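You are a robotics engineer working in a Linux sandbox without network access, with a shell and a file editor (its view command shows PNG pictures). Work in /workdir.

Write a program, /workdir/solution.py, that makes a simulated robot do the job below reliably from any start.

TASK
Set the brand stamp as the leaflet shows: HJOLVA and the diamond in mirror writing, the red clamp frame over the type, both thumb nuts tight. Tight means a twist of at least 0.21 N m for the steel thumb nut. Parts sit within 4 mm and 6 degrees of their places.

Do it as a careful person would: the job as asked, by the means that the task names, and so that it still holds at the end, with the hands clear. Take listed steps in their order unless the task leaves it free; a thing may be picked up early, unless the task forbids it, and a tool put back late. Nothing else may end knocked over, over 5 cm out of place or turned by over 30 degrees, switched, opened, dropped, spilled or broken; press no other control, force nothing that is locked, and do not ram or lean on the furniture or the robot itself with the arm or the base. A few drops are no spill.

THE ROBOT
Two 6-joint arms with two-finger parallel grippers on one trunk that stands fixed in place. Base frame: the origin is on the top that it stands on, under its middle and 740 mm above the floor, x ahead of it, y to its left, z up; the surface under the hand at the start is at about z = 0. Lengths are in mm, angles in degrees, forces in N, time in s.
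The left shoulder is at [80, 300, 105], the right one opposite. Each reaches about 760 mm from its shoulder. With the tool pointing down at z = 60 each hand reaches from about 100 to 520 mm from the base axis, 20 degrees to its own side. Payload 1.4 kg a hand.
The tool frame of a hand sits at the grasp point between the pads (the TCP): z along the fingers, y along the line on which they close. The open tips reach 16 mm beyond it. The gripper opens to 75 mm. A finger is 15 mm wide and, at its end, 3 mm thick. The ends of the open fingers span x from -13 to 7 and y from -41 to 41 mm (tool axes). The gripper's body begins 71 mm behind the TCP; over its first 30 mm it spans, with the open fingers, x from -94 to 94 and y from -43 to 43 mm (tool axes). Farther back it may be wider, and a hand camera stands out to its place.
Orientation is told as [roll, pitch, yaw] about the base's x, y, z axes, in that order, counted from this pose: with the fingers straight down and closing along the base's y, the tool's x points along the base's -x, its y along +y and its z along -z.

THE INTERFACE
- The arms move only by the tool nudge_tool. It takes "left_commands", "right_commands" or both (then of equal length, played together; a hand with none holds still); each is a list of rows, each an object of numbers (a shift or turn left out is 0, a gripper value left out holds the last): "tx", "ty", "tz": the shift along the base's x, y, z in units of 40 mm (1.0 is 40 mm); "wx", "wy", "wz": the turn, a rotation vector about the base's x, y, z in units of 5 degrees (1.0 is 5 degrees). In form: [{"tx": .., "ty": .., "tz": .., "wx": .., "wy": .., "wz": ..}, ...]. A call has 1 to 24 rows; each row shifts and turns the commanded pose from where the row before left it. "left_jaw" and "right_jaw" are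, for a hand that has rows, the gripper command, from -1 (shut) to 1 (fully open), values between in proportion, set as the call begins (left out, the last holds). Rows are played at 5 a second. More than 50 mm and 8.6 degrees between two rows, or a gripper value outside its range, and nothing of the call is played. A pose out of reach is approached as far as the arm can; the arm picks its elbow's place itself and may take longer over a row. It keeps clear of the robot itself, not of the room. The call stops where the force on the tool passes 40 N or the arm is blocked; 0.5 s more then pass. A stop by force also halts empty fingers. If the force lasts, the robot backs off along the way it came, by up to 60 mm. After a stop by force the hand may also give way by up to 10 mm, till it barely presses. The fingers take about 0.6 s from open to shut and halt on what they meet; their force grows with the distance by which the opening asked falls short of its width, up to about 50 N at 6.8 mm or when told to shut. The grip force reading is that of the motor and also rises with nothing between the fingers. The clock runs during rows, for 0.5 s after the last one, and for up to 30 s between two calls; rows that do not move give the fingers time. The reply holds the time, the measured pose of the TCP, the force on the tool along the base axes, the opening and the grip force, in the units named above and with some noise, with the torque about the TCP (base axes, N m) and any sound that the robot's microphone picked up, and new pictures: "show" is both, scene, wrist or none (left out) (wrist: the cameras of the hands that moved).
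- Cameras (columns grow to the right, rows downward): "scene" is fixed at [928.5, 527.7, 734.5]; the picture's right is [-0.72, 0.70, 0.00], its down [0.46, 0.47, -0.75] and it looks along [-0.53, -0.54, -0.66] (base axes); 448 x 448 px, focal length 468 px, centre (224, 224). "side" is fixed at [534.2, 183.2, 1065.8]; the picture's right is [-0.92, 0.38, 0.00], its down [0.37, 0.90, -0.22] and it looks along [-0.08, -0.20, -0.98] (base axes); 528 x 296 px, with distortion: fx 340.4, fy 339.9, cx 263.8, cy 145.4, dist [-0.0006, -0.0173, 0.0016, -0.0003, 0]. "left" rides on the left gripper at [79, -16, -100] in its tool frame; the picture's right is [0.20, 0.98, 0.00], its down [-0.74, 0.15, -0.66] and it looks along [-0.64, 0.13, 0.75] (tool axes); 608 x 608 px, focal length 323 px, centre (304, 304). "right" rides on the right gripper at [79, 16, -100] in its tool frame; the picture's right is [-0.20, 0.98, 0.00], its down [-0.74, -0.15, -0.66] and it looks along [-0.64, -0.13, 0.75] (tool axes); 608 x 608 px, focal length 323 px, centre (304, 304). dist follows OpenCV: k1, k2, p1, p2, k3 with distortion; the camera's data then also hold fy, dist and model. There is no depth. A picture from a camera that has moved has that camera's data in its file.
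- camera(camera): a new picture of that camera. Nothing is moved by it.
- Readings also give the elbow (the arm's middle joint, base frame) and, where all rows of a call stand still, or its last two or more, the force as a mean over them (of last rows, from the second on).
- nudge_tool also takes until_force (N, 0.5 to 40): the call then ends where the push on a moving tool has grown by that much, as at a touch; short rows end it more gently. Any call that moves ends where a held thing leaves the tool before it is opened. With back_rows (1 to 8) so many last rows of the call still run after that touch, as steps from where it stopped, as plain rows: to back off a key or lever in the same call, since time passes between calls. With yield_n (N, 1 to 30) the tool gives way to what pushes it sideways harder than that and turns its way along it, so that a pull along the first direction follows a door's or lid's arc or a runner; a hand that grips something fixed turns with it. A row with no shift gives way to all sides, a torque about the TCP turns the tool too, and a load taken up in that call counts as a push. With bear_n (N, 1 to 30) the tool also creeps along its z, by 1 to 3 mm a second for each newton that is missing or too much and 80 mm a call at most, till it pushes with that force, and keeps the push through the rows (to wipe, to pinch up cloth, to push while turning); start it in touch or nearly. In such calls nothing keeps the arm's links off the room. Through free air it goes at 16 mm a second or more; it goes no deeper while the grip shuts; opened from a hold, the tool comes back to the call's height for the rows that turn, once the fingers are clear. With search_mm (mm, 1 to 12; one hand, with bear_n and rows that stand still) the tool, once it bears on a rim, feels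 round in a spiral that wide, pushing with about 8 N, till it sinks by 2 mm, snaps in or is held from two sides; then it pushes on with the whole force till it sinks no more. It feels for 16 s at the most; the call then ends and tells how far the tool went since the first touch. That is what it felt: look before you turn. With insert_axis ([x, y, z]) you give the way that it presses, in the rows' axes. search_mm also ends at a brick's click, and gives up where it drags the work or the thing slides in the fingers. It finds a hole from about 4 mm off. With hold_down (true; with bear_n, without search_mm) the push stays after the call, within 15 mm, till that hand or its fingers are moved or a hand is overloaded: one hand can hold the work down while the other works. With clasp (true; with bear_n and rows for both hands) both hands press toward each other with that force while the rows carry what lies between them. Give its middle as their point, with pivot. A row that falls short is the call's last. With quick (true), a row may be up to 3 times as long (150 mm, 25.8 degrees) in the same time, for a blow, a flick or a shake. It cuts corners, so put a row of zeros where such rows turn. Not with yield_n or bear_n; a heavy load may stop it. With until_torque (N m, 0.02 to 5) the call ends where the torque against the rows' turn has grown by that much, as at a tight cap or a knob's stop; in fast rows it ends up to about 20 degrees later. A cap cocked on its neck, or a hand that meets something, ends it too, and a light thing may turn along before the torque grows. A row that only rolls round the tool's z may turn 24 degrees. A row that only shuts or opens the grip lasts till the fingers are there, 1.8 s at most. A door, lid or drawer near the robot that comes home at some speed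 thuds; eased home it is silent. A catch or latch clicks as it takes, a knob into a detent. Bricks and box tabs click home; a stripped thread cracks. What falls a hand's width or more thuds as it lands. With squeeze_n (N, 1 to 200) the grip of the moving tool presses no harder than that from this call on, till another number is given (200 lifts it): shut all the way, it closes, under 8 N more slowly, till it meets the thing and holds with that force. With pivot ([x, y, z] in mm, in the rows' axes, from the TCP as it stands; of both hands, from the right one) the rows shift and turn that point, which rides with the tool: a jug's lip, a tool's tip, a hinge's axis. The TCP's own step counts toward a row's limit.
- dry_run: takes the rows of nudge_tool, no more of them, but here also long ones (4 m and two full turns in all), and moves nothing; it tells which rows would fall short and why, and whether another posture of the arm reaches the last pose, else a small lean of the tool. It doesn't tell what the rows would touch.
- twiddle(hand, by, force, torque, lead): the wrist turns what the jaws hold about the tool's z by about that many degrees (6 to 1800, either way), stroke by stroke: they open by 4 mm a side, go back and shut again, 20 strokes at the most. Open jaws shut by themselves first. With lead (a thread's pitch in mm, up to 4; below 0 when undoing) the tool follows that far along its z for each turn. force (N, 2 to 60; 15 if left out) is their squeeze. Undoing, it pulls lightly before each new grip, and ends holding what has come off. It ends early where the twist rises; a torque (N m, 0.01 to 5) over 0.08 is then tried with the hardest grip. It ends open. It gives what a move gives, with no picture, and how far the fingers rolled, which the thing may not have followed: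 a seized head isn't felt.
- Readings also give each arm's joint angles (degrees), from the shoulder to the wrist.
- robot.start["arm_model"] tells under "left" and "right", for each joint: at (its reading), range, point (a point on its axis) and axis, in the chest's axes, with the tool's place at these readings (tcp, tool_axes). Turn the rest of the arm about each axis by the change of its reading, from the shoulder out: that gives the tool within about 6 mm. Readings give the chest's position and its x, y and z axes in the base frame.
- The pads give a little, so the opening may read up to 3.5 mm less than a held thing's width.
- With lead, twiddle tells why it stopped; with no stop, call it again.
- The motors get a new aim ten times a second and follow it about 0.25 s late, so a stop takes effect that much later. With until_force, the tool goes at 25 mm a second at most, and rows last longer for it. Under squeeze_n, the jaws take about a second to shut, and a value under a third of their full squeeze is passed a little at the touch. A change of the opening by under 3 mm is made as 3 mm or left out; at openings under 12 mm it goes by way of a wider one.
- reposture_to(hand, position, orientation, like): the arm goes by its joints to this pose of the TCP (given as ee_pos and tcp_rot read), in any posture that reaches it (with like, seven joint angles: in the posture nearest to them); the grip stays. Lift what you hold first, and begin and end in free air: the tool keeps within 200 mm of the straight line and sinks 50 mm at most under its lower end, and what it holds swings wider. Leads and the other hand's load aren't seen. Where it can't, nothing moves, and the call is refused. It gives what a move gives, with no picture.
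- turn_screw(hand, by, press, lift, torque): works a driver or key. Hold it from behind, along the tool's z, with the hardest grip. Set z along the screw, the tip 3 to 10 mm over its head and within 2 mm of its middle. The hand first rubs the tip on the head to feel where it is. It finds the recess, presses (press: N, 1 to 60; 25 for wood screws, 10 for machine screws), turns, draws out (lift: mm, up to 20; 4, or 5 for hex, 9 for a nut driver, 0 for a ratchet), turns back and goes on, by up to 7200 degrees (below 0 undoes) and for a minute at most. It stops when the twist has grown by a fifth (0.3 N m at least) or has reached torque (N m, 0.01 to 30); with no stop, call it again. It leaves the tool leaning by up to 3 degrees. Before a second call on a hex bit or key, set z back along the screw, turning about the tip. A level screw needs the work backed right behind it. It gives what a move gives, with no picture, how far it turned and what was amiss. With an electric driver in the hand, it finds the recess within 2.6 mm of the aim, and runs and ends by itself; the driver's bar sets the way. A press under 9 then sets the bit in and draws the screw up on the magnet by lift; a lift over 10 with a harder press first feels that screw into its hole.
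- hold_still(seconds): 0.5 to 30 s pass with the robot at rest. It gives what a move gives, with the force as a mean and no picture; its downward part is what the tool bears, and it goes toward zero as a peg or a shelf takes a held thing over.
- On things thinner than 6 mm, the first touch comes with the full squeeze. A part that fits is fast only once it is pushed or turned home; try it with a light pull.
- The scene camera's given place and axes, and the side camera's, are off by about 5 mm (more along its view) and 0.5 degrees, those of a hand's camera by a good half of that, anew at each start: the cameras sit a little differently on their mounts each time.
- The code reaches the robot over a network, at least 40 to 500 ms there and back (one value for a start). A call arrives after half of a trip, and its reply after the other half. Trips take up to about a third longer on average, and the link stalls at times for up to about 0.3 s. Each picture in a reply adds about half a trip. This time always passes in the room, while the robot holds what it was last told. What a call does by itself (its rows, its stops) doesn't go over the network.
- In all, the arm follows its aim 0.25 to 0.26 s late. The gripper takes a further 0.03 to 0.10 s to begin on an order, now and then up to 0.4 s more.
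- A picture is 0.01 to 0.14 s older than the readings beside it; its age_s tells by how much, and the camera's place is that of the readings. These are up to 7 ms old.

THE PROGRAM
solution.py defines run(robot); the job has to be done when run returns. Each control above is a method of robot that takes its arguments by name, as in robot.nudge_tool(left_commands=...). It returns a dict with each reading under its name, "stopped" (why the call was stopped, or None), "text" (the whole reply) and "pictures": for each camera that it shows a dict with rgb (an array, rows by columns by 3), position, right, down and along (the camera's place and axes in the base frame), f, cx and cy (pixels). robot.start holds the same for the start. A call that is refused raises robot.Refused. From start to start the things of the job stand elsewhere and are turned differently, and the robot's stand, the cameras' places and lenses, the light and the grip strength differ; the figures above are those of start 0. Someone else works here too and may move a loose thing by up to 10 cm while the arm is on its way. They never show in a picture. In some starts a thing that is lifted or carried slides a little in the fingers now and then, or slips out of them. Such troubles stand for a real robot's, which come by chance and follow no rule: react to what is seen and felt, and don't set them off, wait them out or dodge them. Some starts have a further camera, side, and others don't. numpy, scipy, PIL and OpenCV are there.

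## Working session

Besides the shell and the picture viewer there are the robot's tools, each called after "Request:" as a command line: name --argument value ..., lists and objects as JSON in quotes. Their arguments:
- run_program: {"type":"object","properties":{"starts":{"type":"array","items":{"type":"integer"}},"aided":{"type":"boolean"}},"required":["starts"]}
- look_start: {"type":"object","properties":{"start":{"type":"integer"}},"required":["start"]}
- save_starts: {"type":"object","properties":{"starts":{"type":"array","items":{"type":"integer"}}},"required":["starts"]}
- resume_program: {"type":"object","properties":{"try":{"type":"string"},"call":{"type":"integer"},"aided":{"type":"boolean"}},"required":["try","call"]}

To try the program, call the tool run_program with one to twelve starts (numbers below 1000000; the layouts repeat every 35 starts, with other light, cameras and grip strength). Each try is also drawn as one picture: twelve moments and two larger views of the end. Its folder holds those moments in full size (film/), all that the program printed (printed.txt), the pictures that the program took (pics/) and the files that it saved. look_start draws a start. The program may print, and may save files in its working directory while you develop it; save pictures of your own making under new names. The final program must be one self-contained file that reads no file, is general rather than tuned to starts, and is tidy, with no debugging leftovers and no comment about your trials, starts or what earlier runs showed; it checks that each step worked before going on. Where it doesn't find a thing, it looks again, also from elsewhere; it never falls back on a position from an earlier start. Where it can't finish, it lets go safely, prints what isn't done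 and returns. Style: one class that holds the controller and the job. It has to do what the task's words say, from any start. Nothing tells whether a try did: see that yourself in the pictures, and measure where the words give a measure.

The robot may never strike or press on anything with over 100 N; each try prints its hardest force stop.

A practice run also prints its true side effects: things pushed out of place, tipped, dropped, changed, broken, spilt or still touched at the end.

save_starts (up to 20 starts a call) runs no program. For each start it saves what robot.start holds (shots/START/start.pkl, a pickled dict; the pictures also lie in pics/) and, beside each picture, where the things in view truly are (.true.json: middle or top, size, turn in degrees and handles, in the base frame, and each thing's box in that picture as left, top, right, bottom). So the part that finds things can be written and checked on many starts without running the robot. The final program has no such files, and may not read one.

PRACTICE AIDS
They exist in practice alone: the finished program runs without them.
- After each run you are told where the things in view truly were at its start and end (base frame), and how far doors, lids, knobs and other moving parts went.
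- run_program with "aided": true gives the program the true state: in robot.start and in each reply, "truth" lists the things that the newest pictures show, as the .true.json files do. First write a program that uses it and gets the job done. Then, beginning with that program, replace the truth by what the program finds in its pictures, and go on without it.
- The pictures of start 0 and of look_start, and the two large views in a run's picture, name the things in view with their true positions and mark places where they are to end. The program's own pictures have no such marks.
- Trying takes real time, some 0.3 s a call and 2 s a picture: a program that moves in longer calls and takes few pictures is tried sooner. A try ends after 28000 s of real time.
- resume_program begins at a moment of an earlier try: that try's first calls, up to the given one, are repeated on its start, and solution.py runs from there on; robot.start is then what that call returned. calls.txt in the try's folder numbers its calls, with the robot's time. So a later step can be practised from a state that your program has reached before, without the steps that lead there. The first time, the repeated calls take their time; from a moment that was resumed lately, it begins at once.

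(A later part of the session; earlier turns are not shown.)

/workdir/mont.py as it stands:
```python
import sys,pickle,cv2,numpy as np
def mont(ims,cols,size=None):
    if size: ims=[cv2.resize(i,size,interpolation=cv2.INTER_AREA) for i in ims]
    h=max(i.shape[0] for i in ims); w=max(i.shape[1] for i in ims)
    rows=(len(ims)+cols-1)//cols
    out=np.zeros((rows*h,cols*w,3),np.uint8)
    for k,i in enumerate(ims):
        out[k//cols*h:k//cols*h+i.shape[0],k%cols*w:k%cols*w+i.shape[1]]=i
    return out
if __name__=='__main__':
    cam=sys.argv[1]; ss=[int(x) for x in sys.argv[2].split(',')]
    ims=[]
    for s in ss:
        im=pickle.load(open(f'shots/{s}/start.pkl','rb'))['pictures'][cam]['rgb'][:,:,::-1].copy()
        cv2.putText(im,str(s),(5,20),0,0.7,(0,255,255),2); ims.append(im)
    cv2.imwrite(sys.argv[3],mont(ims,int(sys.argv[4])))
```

```bash
cd /workdir && sed -n 1,470p src/f_job.py
```

```text
# ---------------------------------------------------------------- the job
LOOSE = ["chase", *WIDTH, "frame", *NUTS]
RELEASE = {"frame": 68, **dict.fromkeys(NUTS, 37)}       # the opening that lets a fitted part go
TWIST = .34                                              # N m that a nut has to bear, with a margin over the task's
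Sighting = namedtuple("Sighting", "side joints pose weight spot")


class Typesetter:
    """Drives both arms, keeps a map of the parts and sets the stamp. A step that fails raises RuntimeError."""

    def __init__(self, robot):
        self.robot, self.reply = robot, robot.start
        self.calibration = {side: CALIBRATION.copy() for side in SIDE}
        self.aim, self.goal, self.trail, self.first = {}, {}, {}, {}
        self.parking, self.working = {}, None
        self.held, self.in_hand = None, None      # the part in the working hand, and its pose in the tool's frame
        self.spots, self.guesses = [], []         # every place (x, y, yaw) where a part has been seen standing
        self.spot = {}                            # for each part on the table, which of these it stands at
        self.seated = {}                          # for each part in the stamp, its pose on the chase
        self.astray = {}                          # for each part that neither stands nor sits right, its pose
        self.last_at, self.relays, self.stud = {}, dict.fromkeys(LOOSE, 0), {}
        self.sightings, self.covariance = [], np.diag(np.tile(CALIBRATION_SD, 2) ** 2)
        self.leaflet, self.surveyed, self.snapshots, self.view = None, False, [], None
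        self.tight = set()
        self.target, self.failures = None, []     # the arm and tool pose last aimed for, and those that went wrong

    # ------------------------------------------------------------ moving an arm
    def reading(self, side):
        rotation = Rotation.from_euler("xyz", self.reply[side + "_tcp_rot"], degrees=True).as_matrix()
        return inverse(side, pose_of(rotation @ DOWN[:3, :3], self.reply[side + "_ee_pos"]))

    def joints(self, side):
        q = self.reading(side)
        return q + BEND * own_weight(side, q) - PLAY * np.tanh((self.aim.get(side, q) - q) / .3)

    def tool(self, side):
        return true_tool(side, self.joints(side), self.calibration[side])

    def mount(self, side):
        return true_mount(side, self.calibration[side])

    def joints_for(self, side, tool):
        return inverse(side, inv(foot_error(side, self.calibration[side])) @ tool) - self.calibration[side][:6]

    def opening(self, side):
        return self.reply[side + "_width"]

    def take_over(self, side):
        """Makes the arm's commanded pose a known one: the one where it stands."""
        q = self.reading(side)
        self.goal[side], self.trail[side] = self.joints(side), np.zeros(6)
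        self.aim[side] = np.clip(q - DROOP * own_weight(side, q), LOW + 1, HIGH - 1)
        tool = forward(side, self.aim[side])
        angles = Rotation.from_matrix(tool[:3, :3] @ DOWN[:3, :3].T).as_euler("xyz", degrees=True)
        self.reply = self.robot.reposture_to(hand=side, position=tool[:3, 3].tolist(), orientation=angles.tolist())

    def play(self, side, aims, opening=None, show="none", **options):
        """Sends the motors through a list of joint aims."""
        aims = np.vstack([self.aim[side], aims])
        tools = forward(side, aims)
        steps = untwist(inv(tools[:-1]) @ tools[1:])
        counts = np.maximum(norm(steps[:, :3]) / 45, norm(steps[:, 3:]) / 8.2).astype(int) + 1
        aims = np.vstack([aims[0]] + [np.linspace(a, b, n + 1)[1:] for a, b, n in zip(aims, aims[1:], counts)])
        rows = rows_through(forward(side, aims))
        if opening is not None:
            options[side + "_jaw"] = float(np.clip(opening / 37.5 - 1, -1, 1))
        for i in range(0, len(rows), 24):
            options[side + "_commands"] = rows[i:i + 24]
            self.reply = self.robot.nudge_tool(show=show if i + 24 >= len(rows) else "none", **options)
            self.aim[side] = aims[min(i + 24, len(rows))]
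            if reason := self.reply["stopped"]:
                self.take_over(side)
                raise RuntimeError(f"the {side} arm was stopped: {reason}")

    def wait(self, side, rows=1, **options):
        self.play(side, [self.aim[side]] * rows, **options)

    def aim_for(self, side, q, trail, force=(0, 0, 0)):
        """The aim that brings the joints to q against gravity and friction, and pushes with a force."""
        weight = own_weight(side, q)
        load = 1.7 * (self.held is not None and self.held not in NUTS)
        return (q - (BEND + DROOP) * weight + trail * (FRICTION + PLAY + FRICTION_BY_LOAD * np.abs(weight))
                + aim_for_force(side, q, np.add(force, [0, 0, load])))

    def glide(self, side, path, force=(0, 0, 0), **options):
        if leeway(path).min() < -2:
            raise RuntimeError(f"the {side} arm does not reach that far")
        trails = []
        for step in np.diff(np.vstack([self.goal[side], path]), axis=0):
            self.trail[side] = np.clip(self.trail[side] + step / .15, -1, 1)
            trails.append(self.trail[side])
        aims = self.aim_for(side, path, np.array(trails), force)
        self.goal[side] = path[-1]
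        self.play(side, np.vstack([aims, aims[-1]]), **options)

    def line(self, side, tool, step=7., **options):
        start = true_tool(side, self.goal[side], self.calibration[side])
        way = untwist(inv(start) @ tool)
        count = int(max(norm(way[:3]), 3 * norm(way[3:])) / step) + 1
        self.glide(side, self.joints_for(side, between(start, tool, count)), **options)

    def push(self, side, force):
        self.glide(side, self.goal[side][None], force=force)

    def swing(self, side, waypoints, **options):
        path = [self.goal[side][None]]
        for q in waypoints:
            start = path[-1][-1]
            tools = forward(side, np.linspace(start, q, 21))
            steps = untwist(inv(tools[:-1]) @ tools[1:]) * 20
            t = np.linspace(0, 1, int(max(norm(steps[:, :3]).max() / 30, norm(steps[:, 3:]).max() / 6)) + 3)[1:, None]
            path.append(start + (t - .3 * np.sin(2 * np.pi * t) / (2 * np.pi)) * (q - start))
        self.glide(side, np.vstack(path[1:]), **options)
        if np.abs(self.joints(side) - self.goal[side]).max() > 6:
            self.take_over(side)
            raise RuntimeError(f"the {side} arm did not arrive")

    def settle(self, side, tolerance=.8, tries=7):
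        """Creeps against the joints' friction until the tool is where it should be."""
        for _ in range(tries):
            wanted, tool = true_tool(side, self.goal[side], self.calibration[side]), self.tool(side)
            miss = (tool - wanted)[:3, 3] * [1, 1, .5]
            if norm(miss) < tolerance and norm(untwist(tool @ inv(wanted))[3:]) < tolerance:
                return
            error = self.goal[side] - self.joints(side)
            way, off = np.sign(error), np.abs(error) > [.08, .2, .2, .15, .2, .3]
            expected = self.aim_for(side, self.goal[side], way)
            further = way * np.maximum(way * self.aim[side] + np.clip(.7 * np.abs(error), .12, 3), way * expected - .4)
            aim = np.where(way == np.sign(self.aim[side] - self.reading(side)), further, expected - .15 * way)
            self.trail[side] = np.where(off, way, self.trail[side])
            self.play(side, [np.where(off, aim, self.aim[side])] * 2)

    def wiggle(self, side, sideways, down):
        aim = self.aim_for(side, self.goal[side], self.trail[side] * [0, 1, 1, 0, 0, 0], [0, 0, -down])
        circle = [(sideways * np.cos(a), sideways * np.sin(a), 0) for a in np.linspace(0, 4 * np.pi, 20)]
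        self.play(side, [aim + aim_for_force(side, self.goal[side], force) for force in circle] + [aim])

    # ------------------------------------------------------------ finding a way
    def balls(self, side, opening):
        held = [placed(self.in_hand, part_balls(self.held))] if self.held and side == self.working else []
        return np.vstack([hand_balls(side, opening), *held])

    def other_arm(self, side):
        other = next(s for s in SIDE if s != side)
        balls = arm_balls(other, self.parking.get(other, self.goal[other]), self.calibration[other], hand_balls(other, 14))
        return np.vstack([balls, *[(60, 300 * SIDE[other], z, 55) for z in (20, 90)]])

    def room(self, side, without=()):
        boxes = [box for name in [*self.spot, *self.seated, *self.astray] if name not in without
                 for box in solids(name, self.pose(name), 0 if name == "chase" or name in self.seated else 3)]
        return Room(boxes, self.leaflet, self.other_arm(side), 0 if self.surveyed else 45)

    def travel(self, side, goal, opening=None):
        if self.working not in (None, side):
            self.park()
        self.working = side
        hand = self.balls(side, max(opening or 0, self.opening(side)))
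        waypoints = route(side, self.goal[side], goal, self.calibration[side], hand, self.room(side))
        if waypoints is None:
            raise RuntimeError(f"there is no clear way for the {side} arm")
        self.swing(side, waypoints, opening=opening)

    def approach(self, side, tool, height=HOVER, opening=None):
        """Takes the hand to a pose above a tool pose, and makes sure that the robot lets it go down from there."""
        self.target = side, tool
        self.travel(side, self.joints_for(side, above(tool, height)), opening)
        aims = [self.aim[side], self.aim_for(side, self.joints_for(side, tool), 0)]
        if "body" in self.robot.dry_run(**{side + "_commands": rows_through(forward(side, aims))})["text"]:
            raise RuntimeError(f"the {side} hand would come too close to the robot")

    def park(self):
        if self.working:
            self.travel(self.working, self.parking[self.working], 14)
        self.working = None

    def strain(self, side, tools):
        """How awkward it is for an arm to come down to each tool pose; infinite out of reach."""
        q = self.joints_for(side, np.stack([tools, above(tools)]))
        room = leeway(q).min(0)
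        return np.where(room > 3, 20 / np.maximum(room, 1) + (np.nan_to_num(q[0, ..., 4]) / 35) ** 2, np.inf)

    def effort(self, side, tools, opening, room):
        """The strain, with a cost for tight room on top."""
        cost, opening = self.strain(side, tools), np.broadcast_to(opening, len(tools))
        for arm, failed in self.failures:
            apart = untwist(inv(failed) @ tools)
            cost += 5 * (arm == side) * ((norm(apart[:, :3]) < 30) & (norm(apart[:, 3:]) < 26))
        for width in np.unique(opening):
            i = np.nonzero(np.isfinite(cost) & (opening == width))[0]
            for height in (0, 20, HOVER):
                balls = arm_balls(side, self.joints_for(side, above(tools[i], height)), self.calibration[side], hand_balls(side, width))
                gap = clearance(balls, room)
                cost[i] += np.where(gap > 0, np.maximum(8 - gap, 0) / 6, np.inf)
                i = i[gap > 0]
        return cost

    # ------------------------------------------------------------ the map
    def pose(self, name):
        if name in self.seated:
            return self.pose("chase") @ self.seated[name]
        return self.astray[name] if name in self.astray else planar(*self.spots[self.spot[name]])

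    def forget(self, name):
        self.last_at[name] = self.pose(name)[:2, 3]
        for places in (self.spot, self.seated, self.astray):
            places.pop(name, None)

    def enter(self, name, pose):
        """Gives a part a new place on the table, where no other part can stand."""
        for other in list(self.spot):
            if other not in ("chase", "frame") and name not in ("chase", "frame") and norm((self.pose(other) - pose)[:2, 3]) < 17:
                self.forget(other)
        self.astray.pop(name, None)
        self.spot[name] = len(self.spots)
        self.spots.append(np.array([pose[0, 3], pose[1, 3], yaw_of(pose)]))
        self.guesses.append(self.spots[-1])

    def misfits(self, sightings, state):
        calibration, spots = dict(zip(SIDE, state[:34].reshape(2, -1))), state[34:].reshape(-1, 3)
        sides, q, seen, weights, spot = (np.array(column) for column in zip(*sightings))
        for side in set(sides):
            i = sides == side
            seen[i] = true_tool(side, q[i], calibration[side]) @ true_mount(side, calibration[side]) @ seen[i]
        return (weights @ untwist(inv(seen) @ planar(*spots[spot].T))[..., None])[..., 0]

    def linearise(self, sightings, state):
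        misfits = self.misfits(sightings, state)
        slopes = np.zeros(misfits.shape + state.shape)
        starts = [np.array([17 * (s.side == "right") for s in sightings]), np.array([34 + 3 * s.spot for s in sightings])]
        for start, size in zip(starts, (17, 3)):
            for k in range(size):
                step = np.zeros_like(state)
                step[start + k] = .01
                slopes[np.arange(len(start)), :, start + k] = (self.misfits(sightings, state + step) - misfits) / .01
        return misfits, slopes

    def state(self):
        return np.concatenate([*self.calibration.values(), *self.spots])

    def solve(self):
        """Adjusts both arms' calibration and all places to all sightings."""
        state, expected = self.state(), np.concatenate([CALIBRATION, CALIBRATION, *self.guesses])
        prior = 1 / np.r_[CALIBRATION_SD, CALIBRATION_SD, [40, 40, 15] * len(self.spots)] ** 2
        for _ in range(3):
            misfits, slopes = self.linearise(self.sightings, state)
            trust = np.minimum(1, 3 / norm(misfits))[:, None]
            slopes, misfits = (slopes * trust[..., None] ** .5).reshape(-1, len(state)), (misfits * trust ** .5).ravel()
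            info, pull = slopes.T @ slopes + np.diag(prior), slopes.T @ misfits + prior * (state - expected)
            for k, (side, (q, position)) in enumerate(self.first.items()):
                own = slice(17 * k, 17 * k + 17)
                miss = np.array([true_tool(side, q, c)[:3, 3] - position for c in state[own] + .01 * np.eye(18, 17, -1)])
                slope = (miss[1:] - miss[0]) / .01
                info[own, own] += slope @ slope.T
                pull[own] += slope @ miss[0]
            self.covariance = np.linalg.inv(info)
            state = state - self.covariance @ pull
        self.calibration, self.spots = dict(zip(SIDE, state[:34].reshape(2, -1))), list(state[34:].reshape(-1, 3))

    def sighting(self, name, fit):
        return Sighting(self.view.side, self.view.joints, fit.pose, fit_weight(fit, SHAPE[name]), self.spot.get(name))

    def surprise(self, name, fit):
        """How badly a fit agrees with the place where the part was: about 6 if it is still there."""
        if name not in self.spot:
            return np.inf
        misfit, slope = (a[0] for a in self.linearise([self.sighting(name, fit)], self.state()))
        covariance = np.diag(np.tile([9., 9, 4], len(self.spots) + 12)[2:])
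        covariance[:len(self.covariance), :len(self.covariance)] = self.covariance
        return misfit @ np.linalg.solve(slope @ covariance @ slope.T + np.eye(6), misfit)

    def note(self, name, fit):
        """Enters a part that was seen on the table, at a new place if it is no longer at its old one."""
        surprise, pose = self.surprise(name, fit), self.camera() @ fit.pose
        self.say("  saw", name, "q %.2f n %d s %.0f" % (fit.quality, fit.count, surprise), untwist(pose) if surprise > 70 else "")  #dbg
        if surprise > 70:
            if name in self.spot and norm((pose - self.pose(name))[:2, 3]) < 25 and norm(app(fit.pose, SHAPE[name].middle)) > 280:
                return
            self.enter(name, pose)
        self.sightings.append(self.sighting(name, fit))

    # ------------------------------------------------------------ looking
    def camera(self):
        return true_tool(self.view.side, self.view.joints, self.calibration[self.view.side]) @ self.mount(self.view.side)

    def scene(self, name):
        """The parts that may hide this one in the newest picture, or lie behind it."""
        back = inv(self.camera())
        names = [*self.seated, "chase"] if "chase" in self.spot else []
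        held = [(SHAPE[self.held], inv(self.mount(self.view.side)) @ self.in_hand)] if self.held not in (None, name) else []
        return [(SHAPE[other], back @ self.pose(other)) for other in names if other != name] + held

    def measure(self, name, poses, spread, reaches=(8, 5, 3, 2.5)):
        """The best fit of a part from some poses in the room, if the newest picture bears it out."""
        others = self.scene(name)
        fit = best_fit(self.view, SHAPE[name], [inv(self.camera()) @ pose for pose in poses], spread, others, reaches)
        if fit is None:
            return None
        quality, count, colour = (.72, 17, .45) if name in WIDTH else (.8, 17, .85) if name in NUTS else (.75, 40, .7)
        if name not in NUTS and fit.quality > .85 and fit.count > 2 * count:
            colour /= 2
        if fit.quality > quality + .12 * (fit.count < 32) and fit.count >= count and agreement(self.view, SHAPE[name], fit.pose, others)[1] > colour:
            return fit
        self.say("  no", name, "q %.2f n %d" % (fit.quality, fit.count), np.array(agreement(self.view, SHAPE[name], fit.pose, others))) if fit.quality > .7 else None  #dbg
        return None

    def snap(self, side):
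        self.wait(side, show="wrist")
        rgb, camera = self.reply["pictures"][side]["rgb"], self.tool(side) @ self.mount(side)
        free = beside_hand(self.mount(side), self.opening(side)) & beside_balls(camera, self.other_arm(side))
        if not self.surveyed:
            self.snapshots.append((side, self.joints(side), rgb, free))
        if self.leaflet is not None:
            free = free & beside_leaflet(camera, self.leaflet)
        self.view = View(side, self.joints(side), balanced(rgb, camera, free), free)
        self.keep()  #dbg

    def same_way_round(self, name, pose):
        turned = name in EITHER_WAY_ROUND and name in self.spot and self.pose(name)[:2, 0] @ pose[:2, 0] < 0
        return pose @ turn(2, 180 * turned)

    def look(self, side, expected=None):
        """Takes a wrist picture and enters all that it shows. Returns the names of the parts that were seen."""
        self.snap(side)
        self.say("look", side)  #dbg
        if self.held:
            self.check_hand(side)
        camera, fits = self.camera(), {}
        wanted = [name for name in LOOSE if name not in self.seated and name != self.held]
        for name, pose in find_types(self.view, camera):
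            if name in wanted and not fits.get(name) and not self.on_chase(pose):
                poses = self.same_way_round(name, pose) @ turn(2, [0, 15, -15, 30, -30] if name == "O" else [0])
                fits[name] = self.measure(name, poses, [15, 15, 15, 4, 4, 6])
        for name in {"chase", "frame"} & set(wanted):
            pose, share = find_bar(self.view, camera, name)
            found = [self.same_way_round(name, pose)] if share > .4 else []
            known = [self.pose(name)] if name in self.spot else []
            fits[name] = self.measure(name, known + found if self.seated and name == "chase" else found + known, [12, 12, 12, 3, 3, 3])
        fits.update(self.nuts_in_view([name for name in NUTS if name in wanted]))
        fits = {name: fit for name, fit in fits.items() if fit}
        for name, fit in fits.items():
            self.note(name, fit)
        if expected in self.spot and expected not in fits and (fit := self.follow(expected)):
            fits[expected] = fit
            self.note(expected, fit)
        if fits:
            self.solve()
        return list(fits)

    def follow(self, name):
        """A part's fit near the pose where it is thought to be."""
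        poses = shift([0, 4, -4, 0, 0], [0, 0, 0, 4, -4]) @ self.pose(name)
        return self.measure(name, poses, [6, 6, 6, 2, 2, 1] if name in NUTS else [6, 6, 6, 3, 3, 4])

    def on_chase(self, pose):
        return "chase" in self.spot and box_distance(app(inv(self.pose("chase")), pose[:3, 3]), SHAPE["chase"].half) < 5

    def nuts_in_view(self, names):
        """The nuts look alike, so each one that is seen is taken for the one that it fits best."""
        poses = [pose for pose in find_nuts(self.view, self.camera()) if not self.on_chase(pose)] if names else []
        fits = [fit for pose in poses if (fit := self.measure(NUTS[0], [pose], [8, 8, 5, 2, 2, 1]))]
        pairs = []
        for k, fit in enumerate(fits):
            for name in names:
                if name not in self.spot:
                    pairs.append((70, k, name))
                elif norm((self.camera() @ fit.pose - self.pose(name))[:2, 3]) < 130:
                    pairs.append((self.surprise(name, fit), k, name))
        taken = {}
        for _, k, name in sorted(pairs):
            if name not in taken and k not in taken.values():
                taken[name] = k
        return {name: fits[k] for name, k in taken.items()}

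    def check_hand(self, side):
        """Measures how the held part sits in the fingers."""
        if self.opening(side) < 15:
            raise RuntimeError(f"the {self.held} has left the fingers")
        spread = [5, 2, 5, 2, 2, 2] if self.held in NUTS else [6, 6, 6, 3, 5, 3]
        tool = self.tool(side)
        poses = [tool @ shift(x, 0, z) @ self.in_hand for x, z in ((0, 0), (0, 5), (5, 0), (-5, 0), (0, 10))]
        if fit := self.measure(self.held, poses, spread):
            self.say("  in hand", untwist(inv(self.in_hand) @ self.mount(side) @ fit.pose), "q %.2f n %d" % (fit.quality, fit.count))  #dbg
            self.in_hand = self.mount(side) @ fit.pose

    def look_at(self, points, weights, used):
        """Looks from the viewpoint that shows most of some weighted points. Returns the parts that were seen."""
        choices = []
        for side in [self.working] if self.held else SIDE:
            q = viewpoints(side)
            cameras = true_tool(side, q, self.calibration[side]) @ self.mount(side)
            gain = sight(cameras, points, well_inside(beside_hand(self.mount(side), 14))) @ weights
            gain *= (1 - np.abs(q - self.goal[side]).max(1) / 700) * (1 if side == self.working else .8)
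            for other, before in used:
                gain *= np.minimum(1, norm(q - before) / 50) if other == side else 1
            best = np.argsort(-gain)[:300]
            gap = clearance(arm_balls(side, q[best], self.calibration[side], self.balls(side, 14)), self.room(side))
            choices += [(gain[i], side, q[i]) for i in best[gap > 22][:1]]
        _, side, q = max(choices, key=lambda choice: choice[0])
        used.append((side, q))
        self.travel(side, q, None if self.held else 14)
        return self.look(side)

    def search(self, names, views=30):
        """Looks over the table, first of all where they were last, until these parts are on the map."""
        points = grid(np.arange(20, 860, 28), np.arange(-520, 600, 28), [20])
        weights = np.exp(-(norm(points[:, :2] - [330, 50]) / 480) ** 2)
        weights *= (leaflet_distance(self.leaflet, points) > 15) & (norm(points[:, :2] - POLE) > POLE_FOOT[0])
        for name in set(names) & set(self.last_at):
            weights *= 1 + 200 * (norm(points[:, :2] - self.last_at[name]) < 125)
        used = []
        while missing := [name for name in names if name not in self.spot and name not in self.astray]:
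            if len(used) == views:
                raise LookupError(f"the {' and the '.join(missing)} cannot be found")
            self.look_at(points, weights, used)
            weights *= 1 - .93 * sight(self.camera(), points, well_inside(self.view.free))

    def inspect(self, name):
        """Looks at the whole of a part that is on the map, and searches for it if it is not there."""
        if name not in self.spot and name not in self.astray:
            return
        shape, pose, used = SHAPE[name], self.pose(name), []
        points = app(pose, shape.middle + shape.half * grid(np.linspace(-1, 1, 7), (-1, 1), [0]))
        if not any(name in self.look_at(points, np.ones(len(points)), used) for _ in range(2)):
            self.forget(name)
            self.search([name])

    def place_leaflet(self, near=None):
        pictures = [(rgb, free, true_tool(side, q, self.calibration[side]) @ self.mount(side), FOCAL) for side, q, rgb, free in self.snapshots]
        if near is None:
            scene = self.robot.start["pictures"]["scene"]
            camera = pose_of(np.c_[scene["right"], scene["down"], scene["along"]], scene["position"])
            pictures.append((scene["rgb"], np.ones(scene["rgb"].shape[:2], bool), camera, scene["f"]))
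        place, weight = find_leaflet(pictures, near)
        self.say("leaflet", place, "%.2f" % weight)  #dbg
        if weight > .25:
            self.leaflet = planar(*place)

    def survey(self):
        """Finds the leaflet, which the arms must keep clear of, and then all parts."""
        for side in SIDE:
            self.first[side] = self.joints(side), np.array(self.reply[side + "_ee_pos"])
            self.take_over(side)
        for side in SIDE:
            self.snap(side)
        for swing, roll in ((22, 0), (38, 0), (22, 50), (22, -50)):
            for side in SIDE:
                self.swing(side, [LOOKOUT + np.array([-swing, 0, 0, 0, 0, roll]) * SIDE[side]], opening=14)
                self.snap(side)
            self.place_leaflet()
            if self.leaflet is not None:
                break
        else:
            raise LookupError("the leaflet cannot be found")
        for side in SIDE:
            self.look(side)
        for side in SIDE:
            choices = PARKED + np.outer([0, -12, -25], np.eye(6)[0]) * SIDE[side]
            gap = clearance(arm_balls(side, choices, CALIBRATION, hand_balls(side, 14)), Room([], self.leaflet, None, 0))
            self.parking[side] = choices[np.argmax(np.minimum(gap, 35))]
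            self.swing(side, [self.parking[side]])
        self.search(LOOSE)
        self.inspect("chase")
        self.place_leaflet([*self.leaflet[:2, 3], yaw_of(self.leaflet)])
        self.surveyed, self.snapshots = True, []
        self.audit()  #dbg

    # ------------------------------------------------------------ choosing a grip
    def row_end(self, name):
        """Where along the chase the types before this one end."""
        before = list(WIDTH)[:list(WIDTH).index(name)]
```

```bash
cd /workdir && sed -n 471,950p src/f_job.py
```

```text
        packed = sum(WIDTH[other] for other in before) - POCKET_END
        return max(packed, self.seated[before[-1]][0, 3] + WIDTH[before[-1]] / 2) if before else packed

    def goals(self, name):
        """The poses on the chase that are right for a part."""
        if name in NUTS:
            return shift(self.stud[name], 0, THREAD_START) @ turn(2, np.arange(0, 360, 20))
        place = shift(z=RIM) if name == "frame" else shift(min(self.row_end(name), POCKET_END - WIDTH[name]) + WIDTH[name] / 2, 0, FLOOR)
        return place @ turn(2, [0, 180] if name in EITHER_WAY_ROUND else [0])

    def fitting_effort(self, side, name, tools):
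        """For each way to hold a part, what it costs to fit it so, and the best of its goals."""
        goals = self.goals(name)
        on_chase = (goals[:, None] @ tools).reshape(-1, 4, 4)
        _, first, same = np.unique(on_chase.round(2).reshape(-1, 16) + 0, axis=0, return_index=True, return_inverse=True)
        poses = self.pose("chase") @ on_chase[first]
        cost = self.effort(side, poses, RELEASE.get(name, 35), self.room(side, [name])) + self.strain(side, shift(z=25) @ poses)
        cost = cost[same.ravel()].reshape(len(goals), -1)
        if name in WIDTH:
            cost += np.where(np.abs(tools[:, 1, 1]) > .9, 0, np.inf)
            cost += overhang(name, turn(2, yaw_of(goals))[:, None] @ tools) * {"diamond": 0, "J": .6, "H": 2}.get(name, .3)
        return cost.min(0), goals[cost.argmin(0)]

    def choose_grip(self, name):
        """The arm, the grip and the opening to take a part with, and whether that grip also serves to fit it."""
        grips, options = grips_of(name), []
        fitting = {side: self.fitting_effort(side, name, grips.tool)[0] for side in SIDE}
        easiest = min((cost + grips.cost).min() for cost in fitting.values())
        if np.isinf(easiest):
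            raise LookupError(f"the place of the {name} is out of reach")
        tools = self.pose(name) @ turn(2, grips.skew) @ grips.tool
        for side in SIDE:
            for spare, extra in ((24, 0), (13, 3)):
                opening = np.minimum(grips.width + spare + .4 * np.abs(grips.skew), 75)
                taking = self.effort(side, tools, opening, self.room(side, [name])) + grips.cost + extra + .5 * (side != self.working)
                for direct, cost in ((True, taking + fitting[side]), (False, taking + easiest + 5 + 20 * self.relays[name])):
                    k = cost.argmin()
                    options.append((cost[k], side, Grip(*(column[k] for column in grips)), opening[k], direct))
        cost, *choice = min(options, key=lambda option: option[0])
        if np.isinf(cost):
            raise LookupError(f"the {name} is out of reach")
        self.say("PLAN", name, "%.1f" % cost, choice[0], untwist(choice[1].tool @ DOWN), choice[1].skew, choice[2:])  #dbg
        return choice

    def choose_spot(self, side, name):
        """A free place on the table for the held part, from which an arm can take it to its goal."""
        spots = planar(*grid(np.arange(130, 500, 30), np.arange(-330, 361, 30), np.arange(0, 360, 30)).T)
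        tools = spots @ inv(self.in_hand)
        cost = self.strain(side, tools) + norm((spots - self.pose("chase"))[:, :2, 3]) / 150 + norm((tools - self.tool(side))[:, :2, 3]) / 400
        spots, tools, cost = (a[np.isfinite(cost)] for a in (spots, tools, cost))
        free = clearance(placed(spots, part_balls(name)), self.room(side)._replace(floor=-99))
        cost += np.where(free > 14, np.maximum(35 - free, 0) / 8, np.inf)
        grips, onward, totals = grips_of(name), [], []
        for other in SIDE:
            fitting = self.fitting_effort(other, name, grips.tool)[0] + grips.cost
            for k in np.argsort(fitting)[:4]:
                onward.append((other, k))
                totals.append(cost + np.minimum(fitting[k] + self.strain(other, spots @ grips.tool[k]), 500 + norm(spots[:, :2, 3] - [250, 0])))
        totals, rooms = np.array(totals), {other: self.room(other) for other in SIDE}
        for option, i in zip(*np.unravel_index(np.argsort(totals, axis=None)[:1500], totals.shape)):
            other, k = onward[option]
            if np.isfinite(totals[option, i] + self.effort(side, tools[i:i + 1], min(self.opening(side) + 20, 75), rooms[side])[0]) and (
                    totals[option, i] > 500 or np.isfinite(self.effort(other, spots[i:i + 1] @ grips.tool[k], min(grips.width[k] + 24, 75), rooms[other])[0])):
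                return spots[i]
        raise RuntimeError(f"there is no room to put the {name} down")

    # ------------------------------------------------------------ taking and putting down
    def find_again(self, side, name):
        """Whether a new picture shows a part that is about to be taken."""
        seen = self.look(side, name)
        if name in self.astray and (fit := self.follow(name)):
            self.astray[name] = self.camera() @ fit.pose
            return True
        return name in seen

    def take(self, side, name, grip, opening):
        """Takes a part and lifts it. Returns False if a look from close by calls for a new plan."""
        tool = self.pose(name) @ turn(2, grip.skew) @ grip.tool
        self.approach(side, tool, opening=opening)
        for height in (28, 0):
            if not self.find_again(side, name):
                self.rise(side)
                self.inspect(name)
                raise RuntimeError(f"the {name} was not seen under the hand")
            planned, tool = tool, self.pose(name) @ turn(2, grip.skew) @ grip.tool
            change = untwist(inv(planned) @ tool)
            if max(norm(change[:3]), 1.4 * norm(change[3:])) > 14 or np.isinf(self.effort(side, tool[None], opening, self.room(side, [name]))[0]):
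                self.rise(side)
                return False
            self.line(side, above(tool, height), 5)
            self.settle(side, 1.3, 2)
        self.say("  pre", untwist(inv(tool) @ self.tool(side)))  #dbg
        if self.tool(side)[2, 3] - tool[2, 3] > 5:
            raise RuntimeError(f"the fingers did not get down beside the {name}")
        self.wait(side, 5, opening=0, squeeze_n=200)
        in_hand = inv(grip.tool)
        in_hand[[0, 2], 3] = (inv(self.tool(side)) @ self.pose(name))[[0, 2], 3]
        self.forget(name)
        self.say("  shut", self.opening(side))  #dbg
        if not -3.5 < self.opening(side) - grip.width < 2:
            raise RuntimeError(f"the fingers did not get hold of the {name}")
        self.held, self.in_hand = name, in_hand
        self.line(side, above(tool), 6)
        return True

    def let_go(self, side, opening):
        """Opens the fingers and draws them up."""
        self.held = None
        self.push(side, [0, 0, 0])
        self.wait(side, 3, opening=opening)
        self.rise(side)

    def rise(self, side):
        tool = true_tool(side, self.goal[side], self.calibration[side])
        height = np.clip(88 - tool[2, 3], 0, HOVER)
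        ways = np.array([shift(z=height) @ tool, above(tool, height)])
        self.line(side, ways[int(leeway(self.joints_for(side, ways[0])) < 1)], 6)

    def put_down(self, side, name):
        spot = self.choose_spot(side, name)
        self.say("RELAY", name, untwist(spot))  #dbg
        self.approach(side, spot @ inv(self.in_hand))
        self.look(side)
        tool, opening = spot @ inv(self.in_hand), min(self.opening(side) + 20, 75)
        room = self.room(side)
        if clearance(placed(spot, part_balls(name)), room._replace(floor=-99)) < 6 or clearance(placed(tool, hand_balls(side, opening)), room._replace(floor=-6)) < -2:
            raise RuntimeError("the place is no longer free")
        self.line(side, above(tool, 10))
        self.settle(side, 1.5, 2)
        self.line(side, shift(z=-1) @ tool, 3, force=[0, 0, -2.5])
        pose = self.tool(side) @ self.in_hand
        self.relays[name] += 1
        self.enter(name, pose)
        self.let_go(side, opening)

    # ------------------------------------------------------------ fitting the parts
    def chase_near(self, point):
        """The chase's pose as the newest picture shows it round one of its points."""
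        fit = self.measure("chase", [self.pose("chase")], [2, 2, 2, .6, .6, .6], (4, 2.5))
        seen = self.camera() @ fit.pose if fit else self.pose("chase")
        level = turn(2, yaw_of(seen))
        self.say("  chase", app(seen, point) - app(self.pose("chase"), point), "%.2f" % (yaw_of(inv(self.pose("chase")) @ seen)), fit and fit.count)  #dbg
        return shift(*app(seen, point) - app(level, point)) @ level

    def hover(self, side, goal, height, asides=((0, 0),)):
        """Brings the held part over its goal and measures both. Returns the chase's pose."""
        before = self.pose("chase")
        self.target = side, before @ goal @ inv(self.in_hand)
        tools = before @ shift(*np.transpose(asides), height - goal[2, 3]) @ goal @ inv(self.in_hand)
        q = self.joints_for(side, tools)
        gap = clearance(arm_balls(side, q, self.calibration[side], self.balls(side, self.opening(side))), self.room(side))
        score = np.minimum(leeway(q), 10) + np.minimum(np.nan_to_num(gap), 10)
        self.travel(side, q[score.argmax()])
        if "chase" not in self.look(side, "chase"):
            self.inspect("chase")
            raise RuntimeError("the chase was not seen under the hand")
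        if np.abs(untwist(inv(before) @ self.pose("chase"))).max() > 12:
            raise RuntimeError("the chase has been moved")
        return self.chase_near(goal[:3, 3])

    def held_on(self, side, chase):
        return inv(chase) @ self.tool(side) @ self.in_hand

    def fit_type(self, side, name, goal):
        """Tilts a type into the pocket along one wall, stands it up and pushes it against the row."""
        way_round, last = turn(2, yaw_of(goal)), name == list(WIDTH)[-1]
        packed = goal[0, 3]
        gap = 5 if last else min(5 + overhang(name, way_round @ inv(self.in_hand)), (POCKET_END - packed - WIDTH[name] / 2) / 2)
        chase = self.hover(side, shift(gap) @ goal, 60)

        def tool(x, inside_wall, z, tilt, wall):
            return (chase @ shift(x, wall * (POCKET_SIDE - inside_wall), z) @ turn(0, -wall * tilt) @ shift(0, -wall * FOOT)
                    @ way_round @ inv(self.in_hand))

        wall = max((-1, 1), key=lambda w: leeway(self.joints_for(side, tool(packed, 3.5, RIM + 6, 6, w))))
        x, down, to_wall, to_row = packed + gap, np.array([0, 0, -2.]), 1.5 * wall * chase[:3, 1], -chase[:3, 0]
        self.line(side, tool(x, 3.5, 50, 6, wall))
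        self.settle(side, 1.5, 3)
        self.line(side, tool(x, 3.5, RIM + 6, 6, wall), 5)
        self.settle(side, 1)
        self.say("  hover", untwist(self.held_on(side, chase)), "x %.1f" % x)  #dbg
        if last:
            x, down = packed, down + 1.5 * to_row
            self.line(side, tool(x, 3.5, RIM + 5, 6, wall), 1.5, force=1.5 * to_row)
        self.line(side, tool(x, 3.5, RIM - 5, 6, wall), 2, force=down * [1, 1, 0])
        self.line(side, tool(x, 0, RIM - 5, 6, wall), 1, force=down)
        self.push(side, down + to_wall)
        self.say("  wall", untwist(self.held_on(side, chase)))  #dbg
        self.line(side, tool(x, 0, FLOOR, 0, wall), 2, force=down + to_wall)
        self.push(side, [0, 0, -4])
        self.press_home(side, chase, FLOOR + 3.5, name)
        if not last:
            packed = sum(list(WIDTH.values())[:list(WIDTH).index(name)]) + WIDTH[name] / 2 - POCKET_END
            self.line(side, tool(packed, .3, FLOOR, 0, wall), 1.5, force=[0, 0, -1.5])
            self.push(side, [0, 0, -1.5] + to_row * (2.5 + .6 * len(self.seated)))
        self.say("  packed", untwist(self.held_on(side, chase)), "x %.1f" % packed)  #dbg
        self.seated[name] = shift(packed, 0, FLOOR) @ way_round
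        self.let_go(side, 35)

    def press_home(self, side, chase, height, name):
        """Works the held part down until its foot is below a height on the chase."""
        for sideways in (1.5, 2.5, 4, None):
            self.say("  down", untwist(self.held_on(side, chase)))  #dbg
            if self.held_on(side, chase)[2, 3] < height:
                return
            if sideways:
                self.wiggle(side, sideways, 4.5)
        raise RuntimeError(f"the {name} does not go down")

    def fit_frame(self, side, goal):
        """Hooks the frame's window on one side of the type, levels it and lowers it over the studs."""
        chase = self.hover(side, goal, HOVER, ((0, 55), (0, -55), (0, 35), (0, -35)))
        middle = (self.seated["H"][0, 3] + WIDTH["H"] / 2 - POCKET_END) / 2

        def tool(x, aside, z, tilt, wall):
            return chase @ shift(x, wall * aside, z) @ turn(0, -wall * tilt) @ turn(2, yaw_of(goal)) @ inv(self.in_hand)

        wall = max((-1, 1), key=lambda w: leeway(self.joints_for(side, tool(0, 4, 54, 10, w))))
        to_type = -wall * chase[:3, 1]
        self.line(side, tool(middle, 4, HOVER, 5, wall))
        self.line(side, tool(middle, 4, 54, 10, wall), 4)
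        self.settle(side)
        self.say("  hover", untwist(self.held_on(side, chase)))  #dbg
        self.line(side, tool(middle, 4, 42, 10, wall), 2)
        self.line(side, tool(middle, 0, 41, 10, wall), 1, force=[0, 0, -1])
        self.push(side, 1.5 * to_type + [0, 0, -2])
        self.say("  wall", untwist(self.held_on(side, chase)))  #dbg
        self.line(side, tool(middle / 2, 0, 37, 0, wall), 2, force=.5 * to_type + [0, 0, -2])
        self.line(side, tool(0, 0, 32, 0, wall), 2, force=[0, 0, -2])
        self.press_home(side, chase, 35, "frame")
        self.line(side, tool(0, 0, RIM, 0, wall), 2, force=[0, 0, -3])
        self.press_home(side, chase, RIM + 3.5, "frame")
        self.seated["frame"] = goal
        self.let_go(side, RELEASE["frame"])

    def fit_nut(self, side, name, goal):
        """Feels the tip of the stud with the nut's rim, then lowers the nut until it has sunk below that height."""
        chase = self.hover(side, goal, HOVER)

        def lower(aside, depth):
            tool = chase @ goal @ inv(self.in_hand) @ shift(*aside)
            self.line(side, shift(z=9) @ tool, 4)
            self.settle(side, .7)
            self.say("  hover", untwist(self.held_on(side, chase)))  #dbg
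            self.line(side, shift(z=STUD_TOP - THREAD_START - depth) @ tool, 1.5, force=[0, 0, -.5])
            self.push(side, [0, 0, -2])
            self.say("  touch", untwist(self.held_on(side, chase)))  #dbg
            return self.held_on(side, chase)[2, 3]

        self.line(side, chase @ shift(z=15) @ goal @ inv(self.in_hand))
        miss = STUD_TOP - lower((0, 8.5 * SIDE[side]), 3)
        if abs(miss) > 6:
            raise RuntimeError(f"the {name} has missed its stud")
        ray = unit(self.in_hand[:3, 3] - self.mount(side)[:3, 3])
        self.in_hand = shift(*ray * miss / (self.tool(side)[2, :3] @ ray)) @ self.in_hand
        self.line(side, shift(z=6) @ self.tool(side), 3)
        for aside in ((0, 0), (2.2, 0), (-2.2, 0), (0, 2.2), (0, -2.2)):
            lower(aside, 5)
            for sideways in (1.2, 1.8, None):
                x, y, z = (self.held_on(side, chase) - goal)[:3, 3]
                if z < 2 and np.hypot(x, y) < 4.5:
                    self.seated[name] = shift(*goal[:3, 3])
                    self.let_go(side, RELEASE[name])
                    return
                if sideways:
                    self.wiggle(side, sideways, 2.5)
                    self.say("  wiggled", untwist(self.held_on(side, chase)))  #dbg
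        raise RuntimeError(f"the {name} does not go onto its stud")

    def seen_in_place(self, side, name):
        """Whether a part of the stamp is seen to sit right, and its pose if it is seen at all."""
        pose, used = None, []
        for attempt in range(3):
            if attempt:
                points = app(self.pose(name), SHAPE[name].middle + SHAPE[name].half * grid(*[(-1, 1)] * 3))
                self.look_at(points, np.ones(len(points)), used)
            else:
                self.look(side)
                used.append((side, self.view.joints))
            if fit := self.follow(name):
                pose = self.camera() @ fit.pose
                place = self.chase_near(self.seated[name][:3, 3]) @ self.seated[name]
                miss = untwist(inv(place) @ pose)
                ray = unit(SHAPE[name].middle - app(inv(place), self.camera()[:3, 3]))
                self.say("  seat", name, miss, "q %.2f n %d" % (fit.quality, fit.count), "ray %.1f" % (miss[:3] @ ray))  #dbg
                miss[:3] -= ray * np.clip(miss[2] / ray[2], -1.5, 5)
                if np.all(np.abs(miss) < [9 if name in WIDTH else 3.5, 3.5, 2.5, 5, 5, 5]):
                    self.seated[name][0, 3] += miss[0] * self.seated[name][0, 0] * (name in WIDTH)
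                    return True, pose
        return False, pose

    def check_seat(self, side, name):
        right, pose = self.seen_in_place(side, name)
        if not right:
            self.forget(name)
            if pose is not None:
                self.astray[name] = pose
            raise RuntimeError(f"the {name} does not sit right")

    def bring(self, name):
        """One move of a part toward its place in the stamp. Returns whether it is there."""
        if name in self.seated:
            return True
        if self.held != name:
            self.search([name])
            side, grip, opening, direct = self.choose_grip(name)
            if not self.take(side, name, grip, opening):
                return False
        else:
            side, direct = self.working, True
        cost, goal = (a[0] for a in self.fitting_effort(side, name, inv(self.in_hand)[None]))
        if not direct or np.isinf(cost):
            self.put_down(side, name)
            return False
        self.say("FIT", name)  #dbg
        if name in WIDTH:
            self.fit_type(side, name, goal)
        elif name in NUTS:
            self.fit_nut(side, name, goal)
        else:
            self.fit_frame(side, goal)
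        self.check_seat(side, name)
        return True

    # ------------------------------------------------------------ turning the nuts
    def choose_stroke(self, name):
        """The arm, its lean and the angles between which it can turn a nut farthest."""
        angles, options = np.arange(0, 720, 8), []
        for side in SIDE:
            for lean in LEANS[2:]:
                tools = [self.pose("chase") @ shift(self.stud[name], 0, z + 2) @ grip_pose(name, angles, lean) for z in (NUT_HOME, THREAD_START)]
                cost = sum(self.effort(side, t, RELEASE[name], self.room(side, [name])) for t in tools)
                cost[1:][~(np.abs(np.diff(self.joints_for(side, tools[0]), axis=0)).max(1) < 25)] = np.inf
                for count in range(4, 24):
                    sums = np.lib.stride_tricks.sliding_window_view(cost, count).mean(1)
                    i = sums.argmin()
                    options.append((sums[i] + (lean / 14) ** 2 + 300 / count, side, lean, angles[i + count - 1], angles[i]))
        cost, *choice = min(options)
        if np.isinf(cost):
            raise LookupError(f"the {name} cannot be turned from here")
        self.say("STROKE", name, "%.1f" % cost, choice)  #dbg
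        return choice

    def grip_nut(self, side, name, squeeze):
        self.wait(side, 4, opening=0, squeeze_n=squeeze)
        if abs(self.opening(side) - 27.3) > 2.5:
            raise RuntimeError(f"the fingers did not get hold of the {name}")

    def twist_on(self, side, point):
        """The torque with which an upright axis through a point resists a clockwise turn of the hand."""
        lever = (self.tool(side)[:3, 3] - point) / 1000
        return self.reply[side + "_ft_torque"][2] + np.cross(lever, self.reply[side + "_ft_force"])[2]

    def pull_tight(self, side, name, joints_at, angle):
        """Turns a nut on in steps so small that the twist cannot overshoot. Returns whether it has come tight."""
        self.glide(side, joints_at(angle - np.arange(2, 9, 2)))
        self.wait(side, 3)
        axis, turned, twist_now = self.pose(name)[:3, 3], 8, 0
        friction = self.twist_on(side, axis)
        self.grip_nut(side, name, 200)
        while turned < 60 and (turned < 25 or twist_now > .08):
            turned += max((TWIST - twist_now) / STIFFNESS[5], .6)
            self.glide(side, joints_at([angle - turned] * 2), force=[0, 0, -1])
            twist_now = self.twist_on(side, axis) - friction
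            self.say("  twist %.1f %.2f (%.2f)" % (turned, twist_now, friction))  #dbg
            if twist_now > TWIST:
                return True
        return False

    def tighten(self, name):
        """Runs a nut down stroke by stroke, with a light grip, and then pulls it tight."""
        side, lean, start, end = self.choose_stroke(name)
        angles, stud = np.linspace(start, end, int((start - end) / 7.9) + 1), self.stud[name]
        self.approach(side, self.pose(name) @ grip_pose(name, start, lean), 35, RELEASE[name])
        self.look(side)
        chase, resists = self.chase_near([stud, 0, NUT_HOME]), False

        def tool_at(angle):
            return chase @ shift(stud, 0, self.seated[name][2, 3] + 2) @ grip_pose(name, np.asarray(angle), lean)

        def joints_at(angle):
            return self.joints_for(side, tool_at(angle))

        self.line(side, above(tool_at(start), 14))
        self.settle(side, 1.2, 3)
        self.line(side, tool_at(start), 4)
        for count in range(int(3600 / (start - end)) + 4):
            self.settle(side, 1.3, 2)
            if resists:
                if self.pull_tight(side, name, joints_at, start):
                    break
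                resists = False
            else:
                self.grip_nut(side, name, 25)
                try:
                    self.glide(side, joints_at(angles[1:]), force=[0, 0, -2 if count < 2 else -1], until_torque=.16)
                    resists = self.twist_on(side, self.pose(name)[:3, 3]) > .2
                except RuntimeError as stop:
                    self.say("  STOP", stop)  #dbg
                    resists = True
                self.say("  stroke", count, self.reply[side + "_ft_torque"], untwist(inv(tool_at(end)) @ self.tool(side)))  #dbg
            reached = norm(joints_at(angles) - self.goal[side]).argmin()
            self.seated[name][2, 3] = max(self.seated[name][2, 3] - PITCH * (start - angles[reached]) / 360, NUT_HOME)
            self.wait(side, 1, opening=RELEASE[name])
            self.glide(side, joints_at(angles[reached::-1]))
        else:
            raise RuntimeError(f"the {name} does not come tight")
        self.let_go(side, RELEASE[name])
        run_down = self.seated[name][2, 3] < NUT_HOME + .8
        self.seated[name][2, 3] = NUT_HOME
        if not (self.seen_in_place(side, name)[0] or run_down):
            raise RuntimeError(f"the {name} has jammed above the frame")
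        self.tight.add(name)
        return True

    # ------------------------------------------------------------ the whole job
    def recover(self):
        """After a step has failed: frees the hand and lifts it, with its part if it still holds one."""
        side = self.working
        if side is None:
            return
        self.wait(side, 2)
        if self.held and self.opening(side) < 15:
            self.last_at[self.held], self.held = self.tool(side)[:2, 3], None
        if not self.held and self.tool(side)[2, 3] < 70:
            self.wait(side, 3, opening=min(self.opening(side) + 10, 75))
        self.rise(side)

    def persist(self, step, name=None):
        """Repeats a step until it reports success, by other ways where one has failed."""
        failed = False
        for _ in range(14):
            self.target = None
            try:
                if failed:
                    self.recover()
                if step(name):
                    return
                failed = False
            except (RuntimeError, self.robot.Refused) as trouble:
                print(f"Trying again: {trouble}.")
                self.say("TROUBLE", trouble)  #dbg
                self.failures += [self.target] if self.target else []
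                failed = True
        raise LookupError(f"the {name or 'last step'} has failed too often")

    def clear_hands(self, _):
        if self.held:
            self.put_down(self.working, self.held)
        self.park()
        return True

    def assemble(self):
        self.survey()
        for name in [*WIDTH, "frame"]:
            self.persist(self.bring, name)
        self.search(NUTS)
        along = [(inv(self.pose("chase")) @ self.pose(name))[0, 3] for name in NUTS]
        self.stud = dict(zip(NUTS, (-STUD, STUD) if along[0] < along[1] else (STUD, -STUD)))
        for name in NUTS:
            self.persist(lambda nut: self.bring(nut) and self.tighten(nut), name)

    def set_stamp(self):
        for work in (self.assemble, lambda: self.persist(self.clear_hands)):
            try:
                work()
            except (LookupError, RuntimeError, self.robot.Refused) as trouble:
                print(f"Giving up: {trouble}.")
        self.audit()  #dbg
        left = [f"the {name} is not set" for name in LOOSE[1:] if name not in self.seated]
        left += [f"the {name} is not tight" for name in NUTS if name in self.seated and name not in self.tight]
        print(f"Not done: {', '.join(left)}." if left else "The stamp is set.")


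def run(robot):
    Typesetter(robot).set_stamp()
```

```bash
cd /workdir && grep -h -A40 "FIT nut" runs/017_start6/log.txt | cut -c1-130 | grep -v "stroke\|twist" | head -70; cat lib.py | head -60; cat t33.py
```

```text
 592 FIT nut 1
 597 look left
 597   in hand [ 1.1  2.7 -1.5  0.6 -0.3  0. ] q 1.00 n 41
 597   saw chase q 0.97 n 124 s 2 
 597   chase [-0.3  0.  -0.2] 0.03 127
 606   hover [-127.5    3.5   43.    -0.4    0.2    0. ]
 609   touch [-127.     2.    37.3   -0.4    0.    -0.1]
 621   hover [-118.8   -2.3   41.5   -0.4    0.3   -0.2]
 625   touch [-119.1   -1.2   37.5    0.2    0.1    0.2]
 630   wiggled [-119.4   -0.5   34.5    0.2    0.1    0.3]
 637 look left
 637   saw chase q 0.99 n 81 s 1 
 637   chase [ 0.  -0.3 -0.4] 0.02 83
 637   seat nut 1 [ 0.7  1.9 -2.   0.3 -0.5 -0. ] q 0.96 n 71 ray 2.9
 637 STROKE nut 1 16.4 ['left', 10, np.int64(512), np.int64(336)]
 644 look left
 644   saw chase q 0.78 n 88 s 5 
 644   chase [-0.1  0.1  0.5] 0.01 86
--
1095 FIT nut 2
1098 look right
1098   in hand [ 2.8  3.  -2.3  0.4 -0.6 -0. ] q 0.98 n 42
1098   saw chase q 1.00 n 101 s 4 
1098   chase [ 0.6 -0.2 -0.1] -0.01 103
1110   hover [127.1   4.7  44.    0.1  -0.1  60.1]
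1113   touch [128.    3.5  36.1  -0.6  -0.2  60.1]
1124   hover [119.5   0.1  43.2   0.3   0.   60.2]
1128   touch [119.8  -0.8  34.   -0.6  -0.2  60.4]
1134 look right
1134   saw chase q 1.00 n 66 s 4 
1134   chase [-0.7  0.5  0.2] 0.00 65
1134   seat nut 2 [-1.1  3.1 -3.5  0.6  0.6 -0. ] q 0.99 n 69 ray 4.8
1134 STROKE nut 2 18.1 ['right', 10, np.int64(576), np.int64(400)]
1141 look right
1141   saw chase q 0.98 n 50 s 5 
1141   chase [0.1 0.6 0.6] -0.06 50
1414   STOP the right arm was stopped: stopped in row 3 (right hand): the torque grew by the amount asked; the commanded pose is n
1440 look right
1440   saw chase q 0.99 n 109 s 10 
1440   chase [ 1.  -0.9  0.8] -0.14 112
import glob,pickle,json,sys
for _f in sorted(glob.glob('/workdir/src/[a-e]_*.py')): exec(compile(open(_f).read(),_f,'exec'))
from mont import mont
np.set_printoptions(precision=2,suppress=True,linewidth=190)
def tname(t): 
    n=t['name'].replace('letter ','').replace(' type','').replace('steel thumb ','').replace('stamp ','').replace('clamp ','')
    return n.upper() if len(n)==1 else n
def truths(lst):
    out={}
    for t in lst:
        n=tname(t)
        if n=='nut': n='nut 2' if 'nut 1' in out else 'nut 1'
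        out[n]=planar(*t['centre'][:2],t['yaw'])@shift(0,.5*(n=='chase'),0)
    return out
def load_view(run,n):
    d=pickle.load(open(f'/workdir/runs/{run}/v{n:03d}.pkl','rb'));rgb=cv2.imread([f for f in sorted(glob.glob(f'/workdir/runs/{run}/pics/*.png')) if '/000_' not in f][n-1])[...,::-1].copy()
    free=np.unpackbits(d['free']).reshape(608,608)>0;c=d['cal'][d['side']]
    d['mount']=true_mount(d['side'],c);d['tool']=true_tool(d['side'],d['joints'],c);d['camera']=d['tool']@d['mount'];d['rgb']=rgb
    return d,View(d['side'],d['joints'],balanced(rgb,d['camera'],free),free)
def view_at(run,t):
    fs=sorted(glob.glob(f'/workdir/runs/{run}/v*.pkl'));ts=[pickle.load(open(f,'rb'))['t'] for f in fs]
    return int(np.argmin(np.abs(np.array(ts)-t)))+1
def overlay(view,scene,sc=1):
    im=cv2.resize(np.clip(view.image*np.where(view.free,1,.6)[...,None],0,255).astype(np.uint8)[...,::-1].copy(),None,fx=sc,fy=sc,interpolation=cv2.INTER_CUBIC)
    for k,(sh,M) in enumerate(scene):
        p,n,a,b=visible_edges(view,sh,M,scene[:k]+scene[k+1:]) if agreement(view,sh,M)[0]>0 else ([],)*4
        if len(p):
            for u in project(app(M,p)): cv2.circle(im,tuple(np.round(((u+.5)*sc-.5)*16).astype(int).tolist()),14,(0,255,0),-1,cv2.LINE_AA,4)
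    return im
exec(open('/workdir/lib.py').read())
run=sys.argv[1];ims=[];st=int(run.split('start')[1])
N=len(glob.glob(f'runs/{run}/v*.pkl'));pics=[]
T=truths([t for t in json.load(open(f'shots/{st}/pics/000_scene.true.json'))['things']]);L=T['leaflet']
for n in range(1,min(N,10)+1):
    d,v=load_view(run,n);im=d['rgb'][...,::-1].copy()
    p,sh=leaflet_print(12,2);s=app(inv(d['camera'])@L,p);u=project(s)
    for k in np.nonzero((s[:,2]>10)&(sh<.8))[0]: cv2.circle(im,tuple(np.clip(u[k],-9,700).astype(int).tolist()),3,(0,255,0),-1)
    ims.append(cv2.resize(im,(300,300),interpolation=cv2.INTER_AREA));pics.append((d['rgb'],v.free,d['camera'],FOCAL))
    print(n,d['side'],'%.2f'%leaflet_match(pics[-1:],np.array([[*L[:2,3],yaw_of(L)]]),10,4)[0],find_leaflet(pics[-1:],[*L[:2,3],yaw_of(L)]))
ims.append(cv2.resize(cv2.imread(f'runs/{run}/pics/000_scene.png'),(300,300)))
while len(ims)%4: ims.append(ims[0]*0)
cv2.imwrite('v/a.png',np.vstack([np.hstack(ims[i:i+4]) for i in range(0,len(ims),4)]))
```

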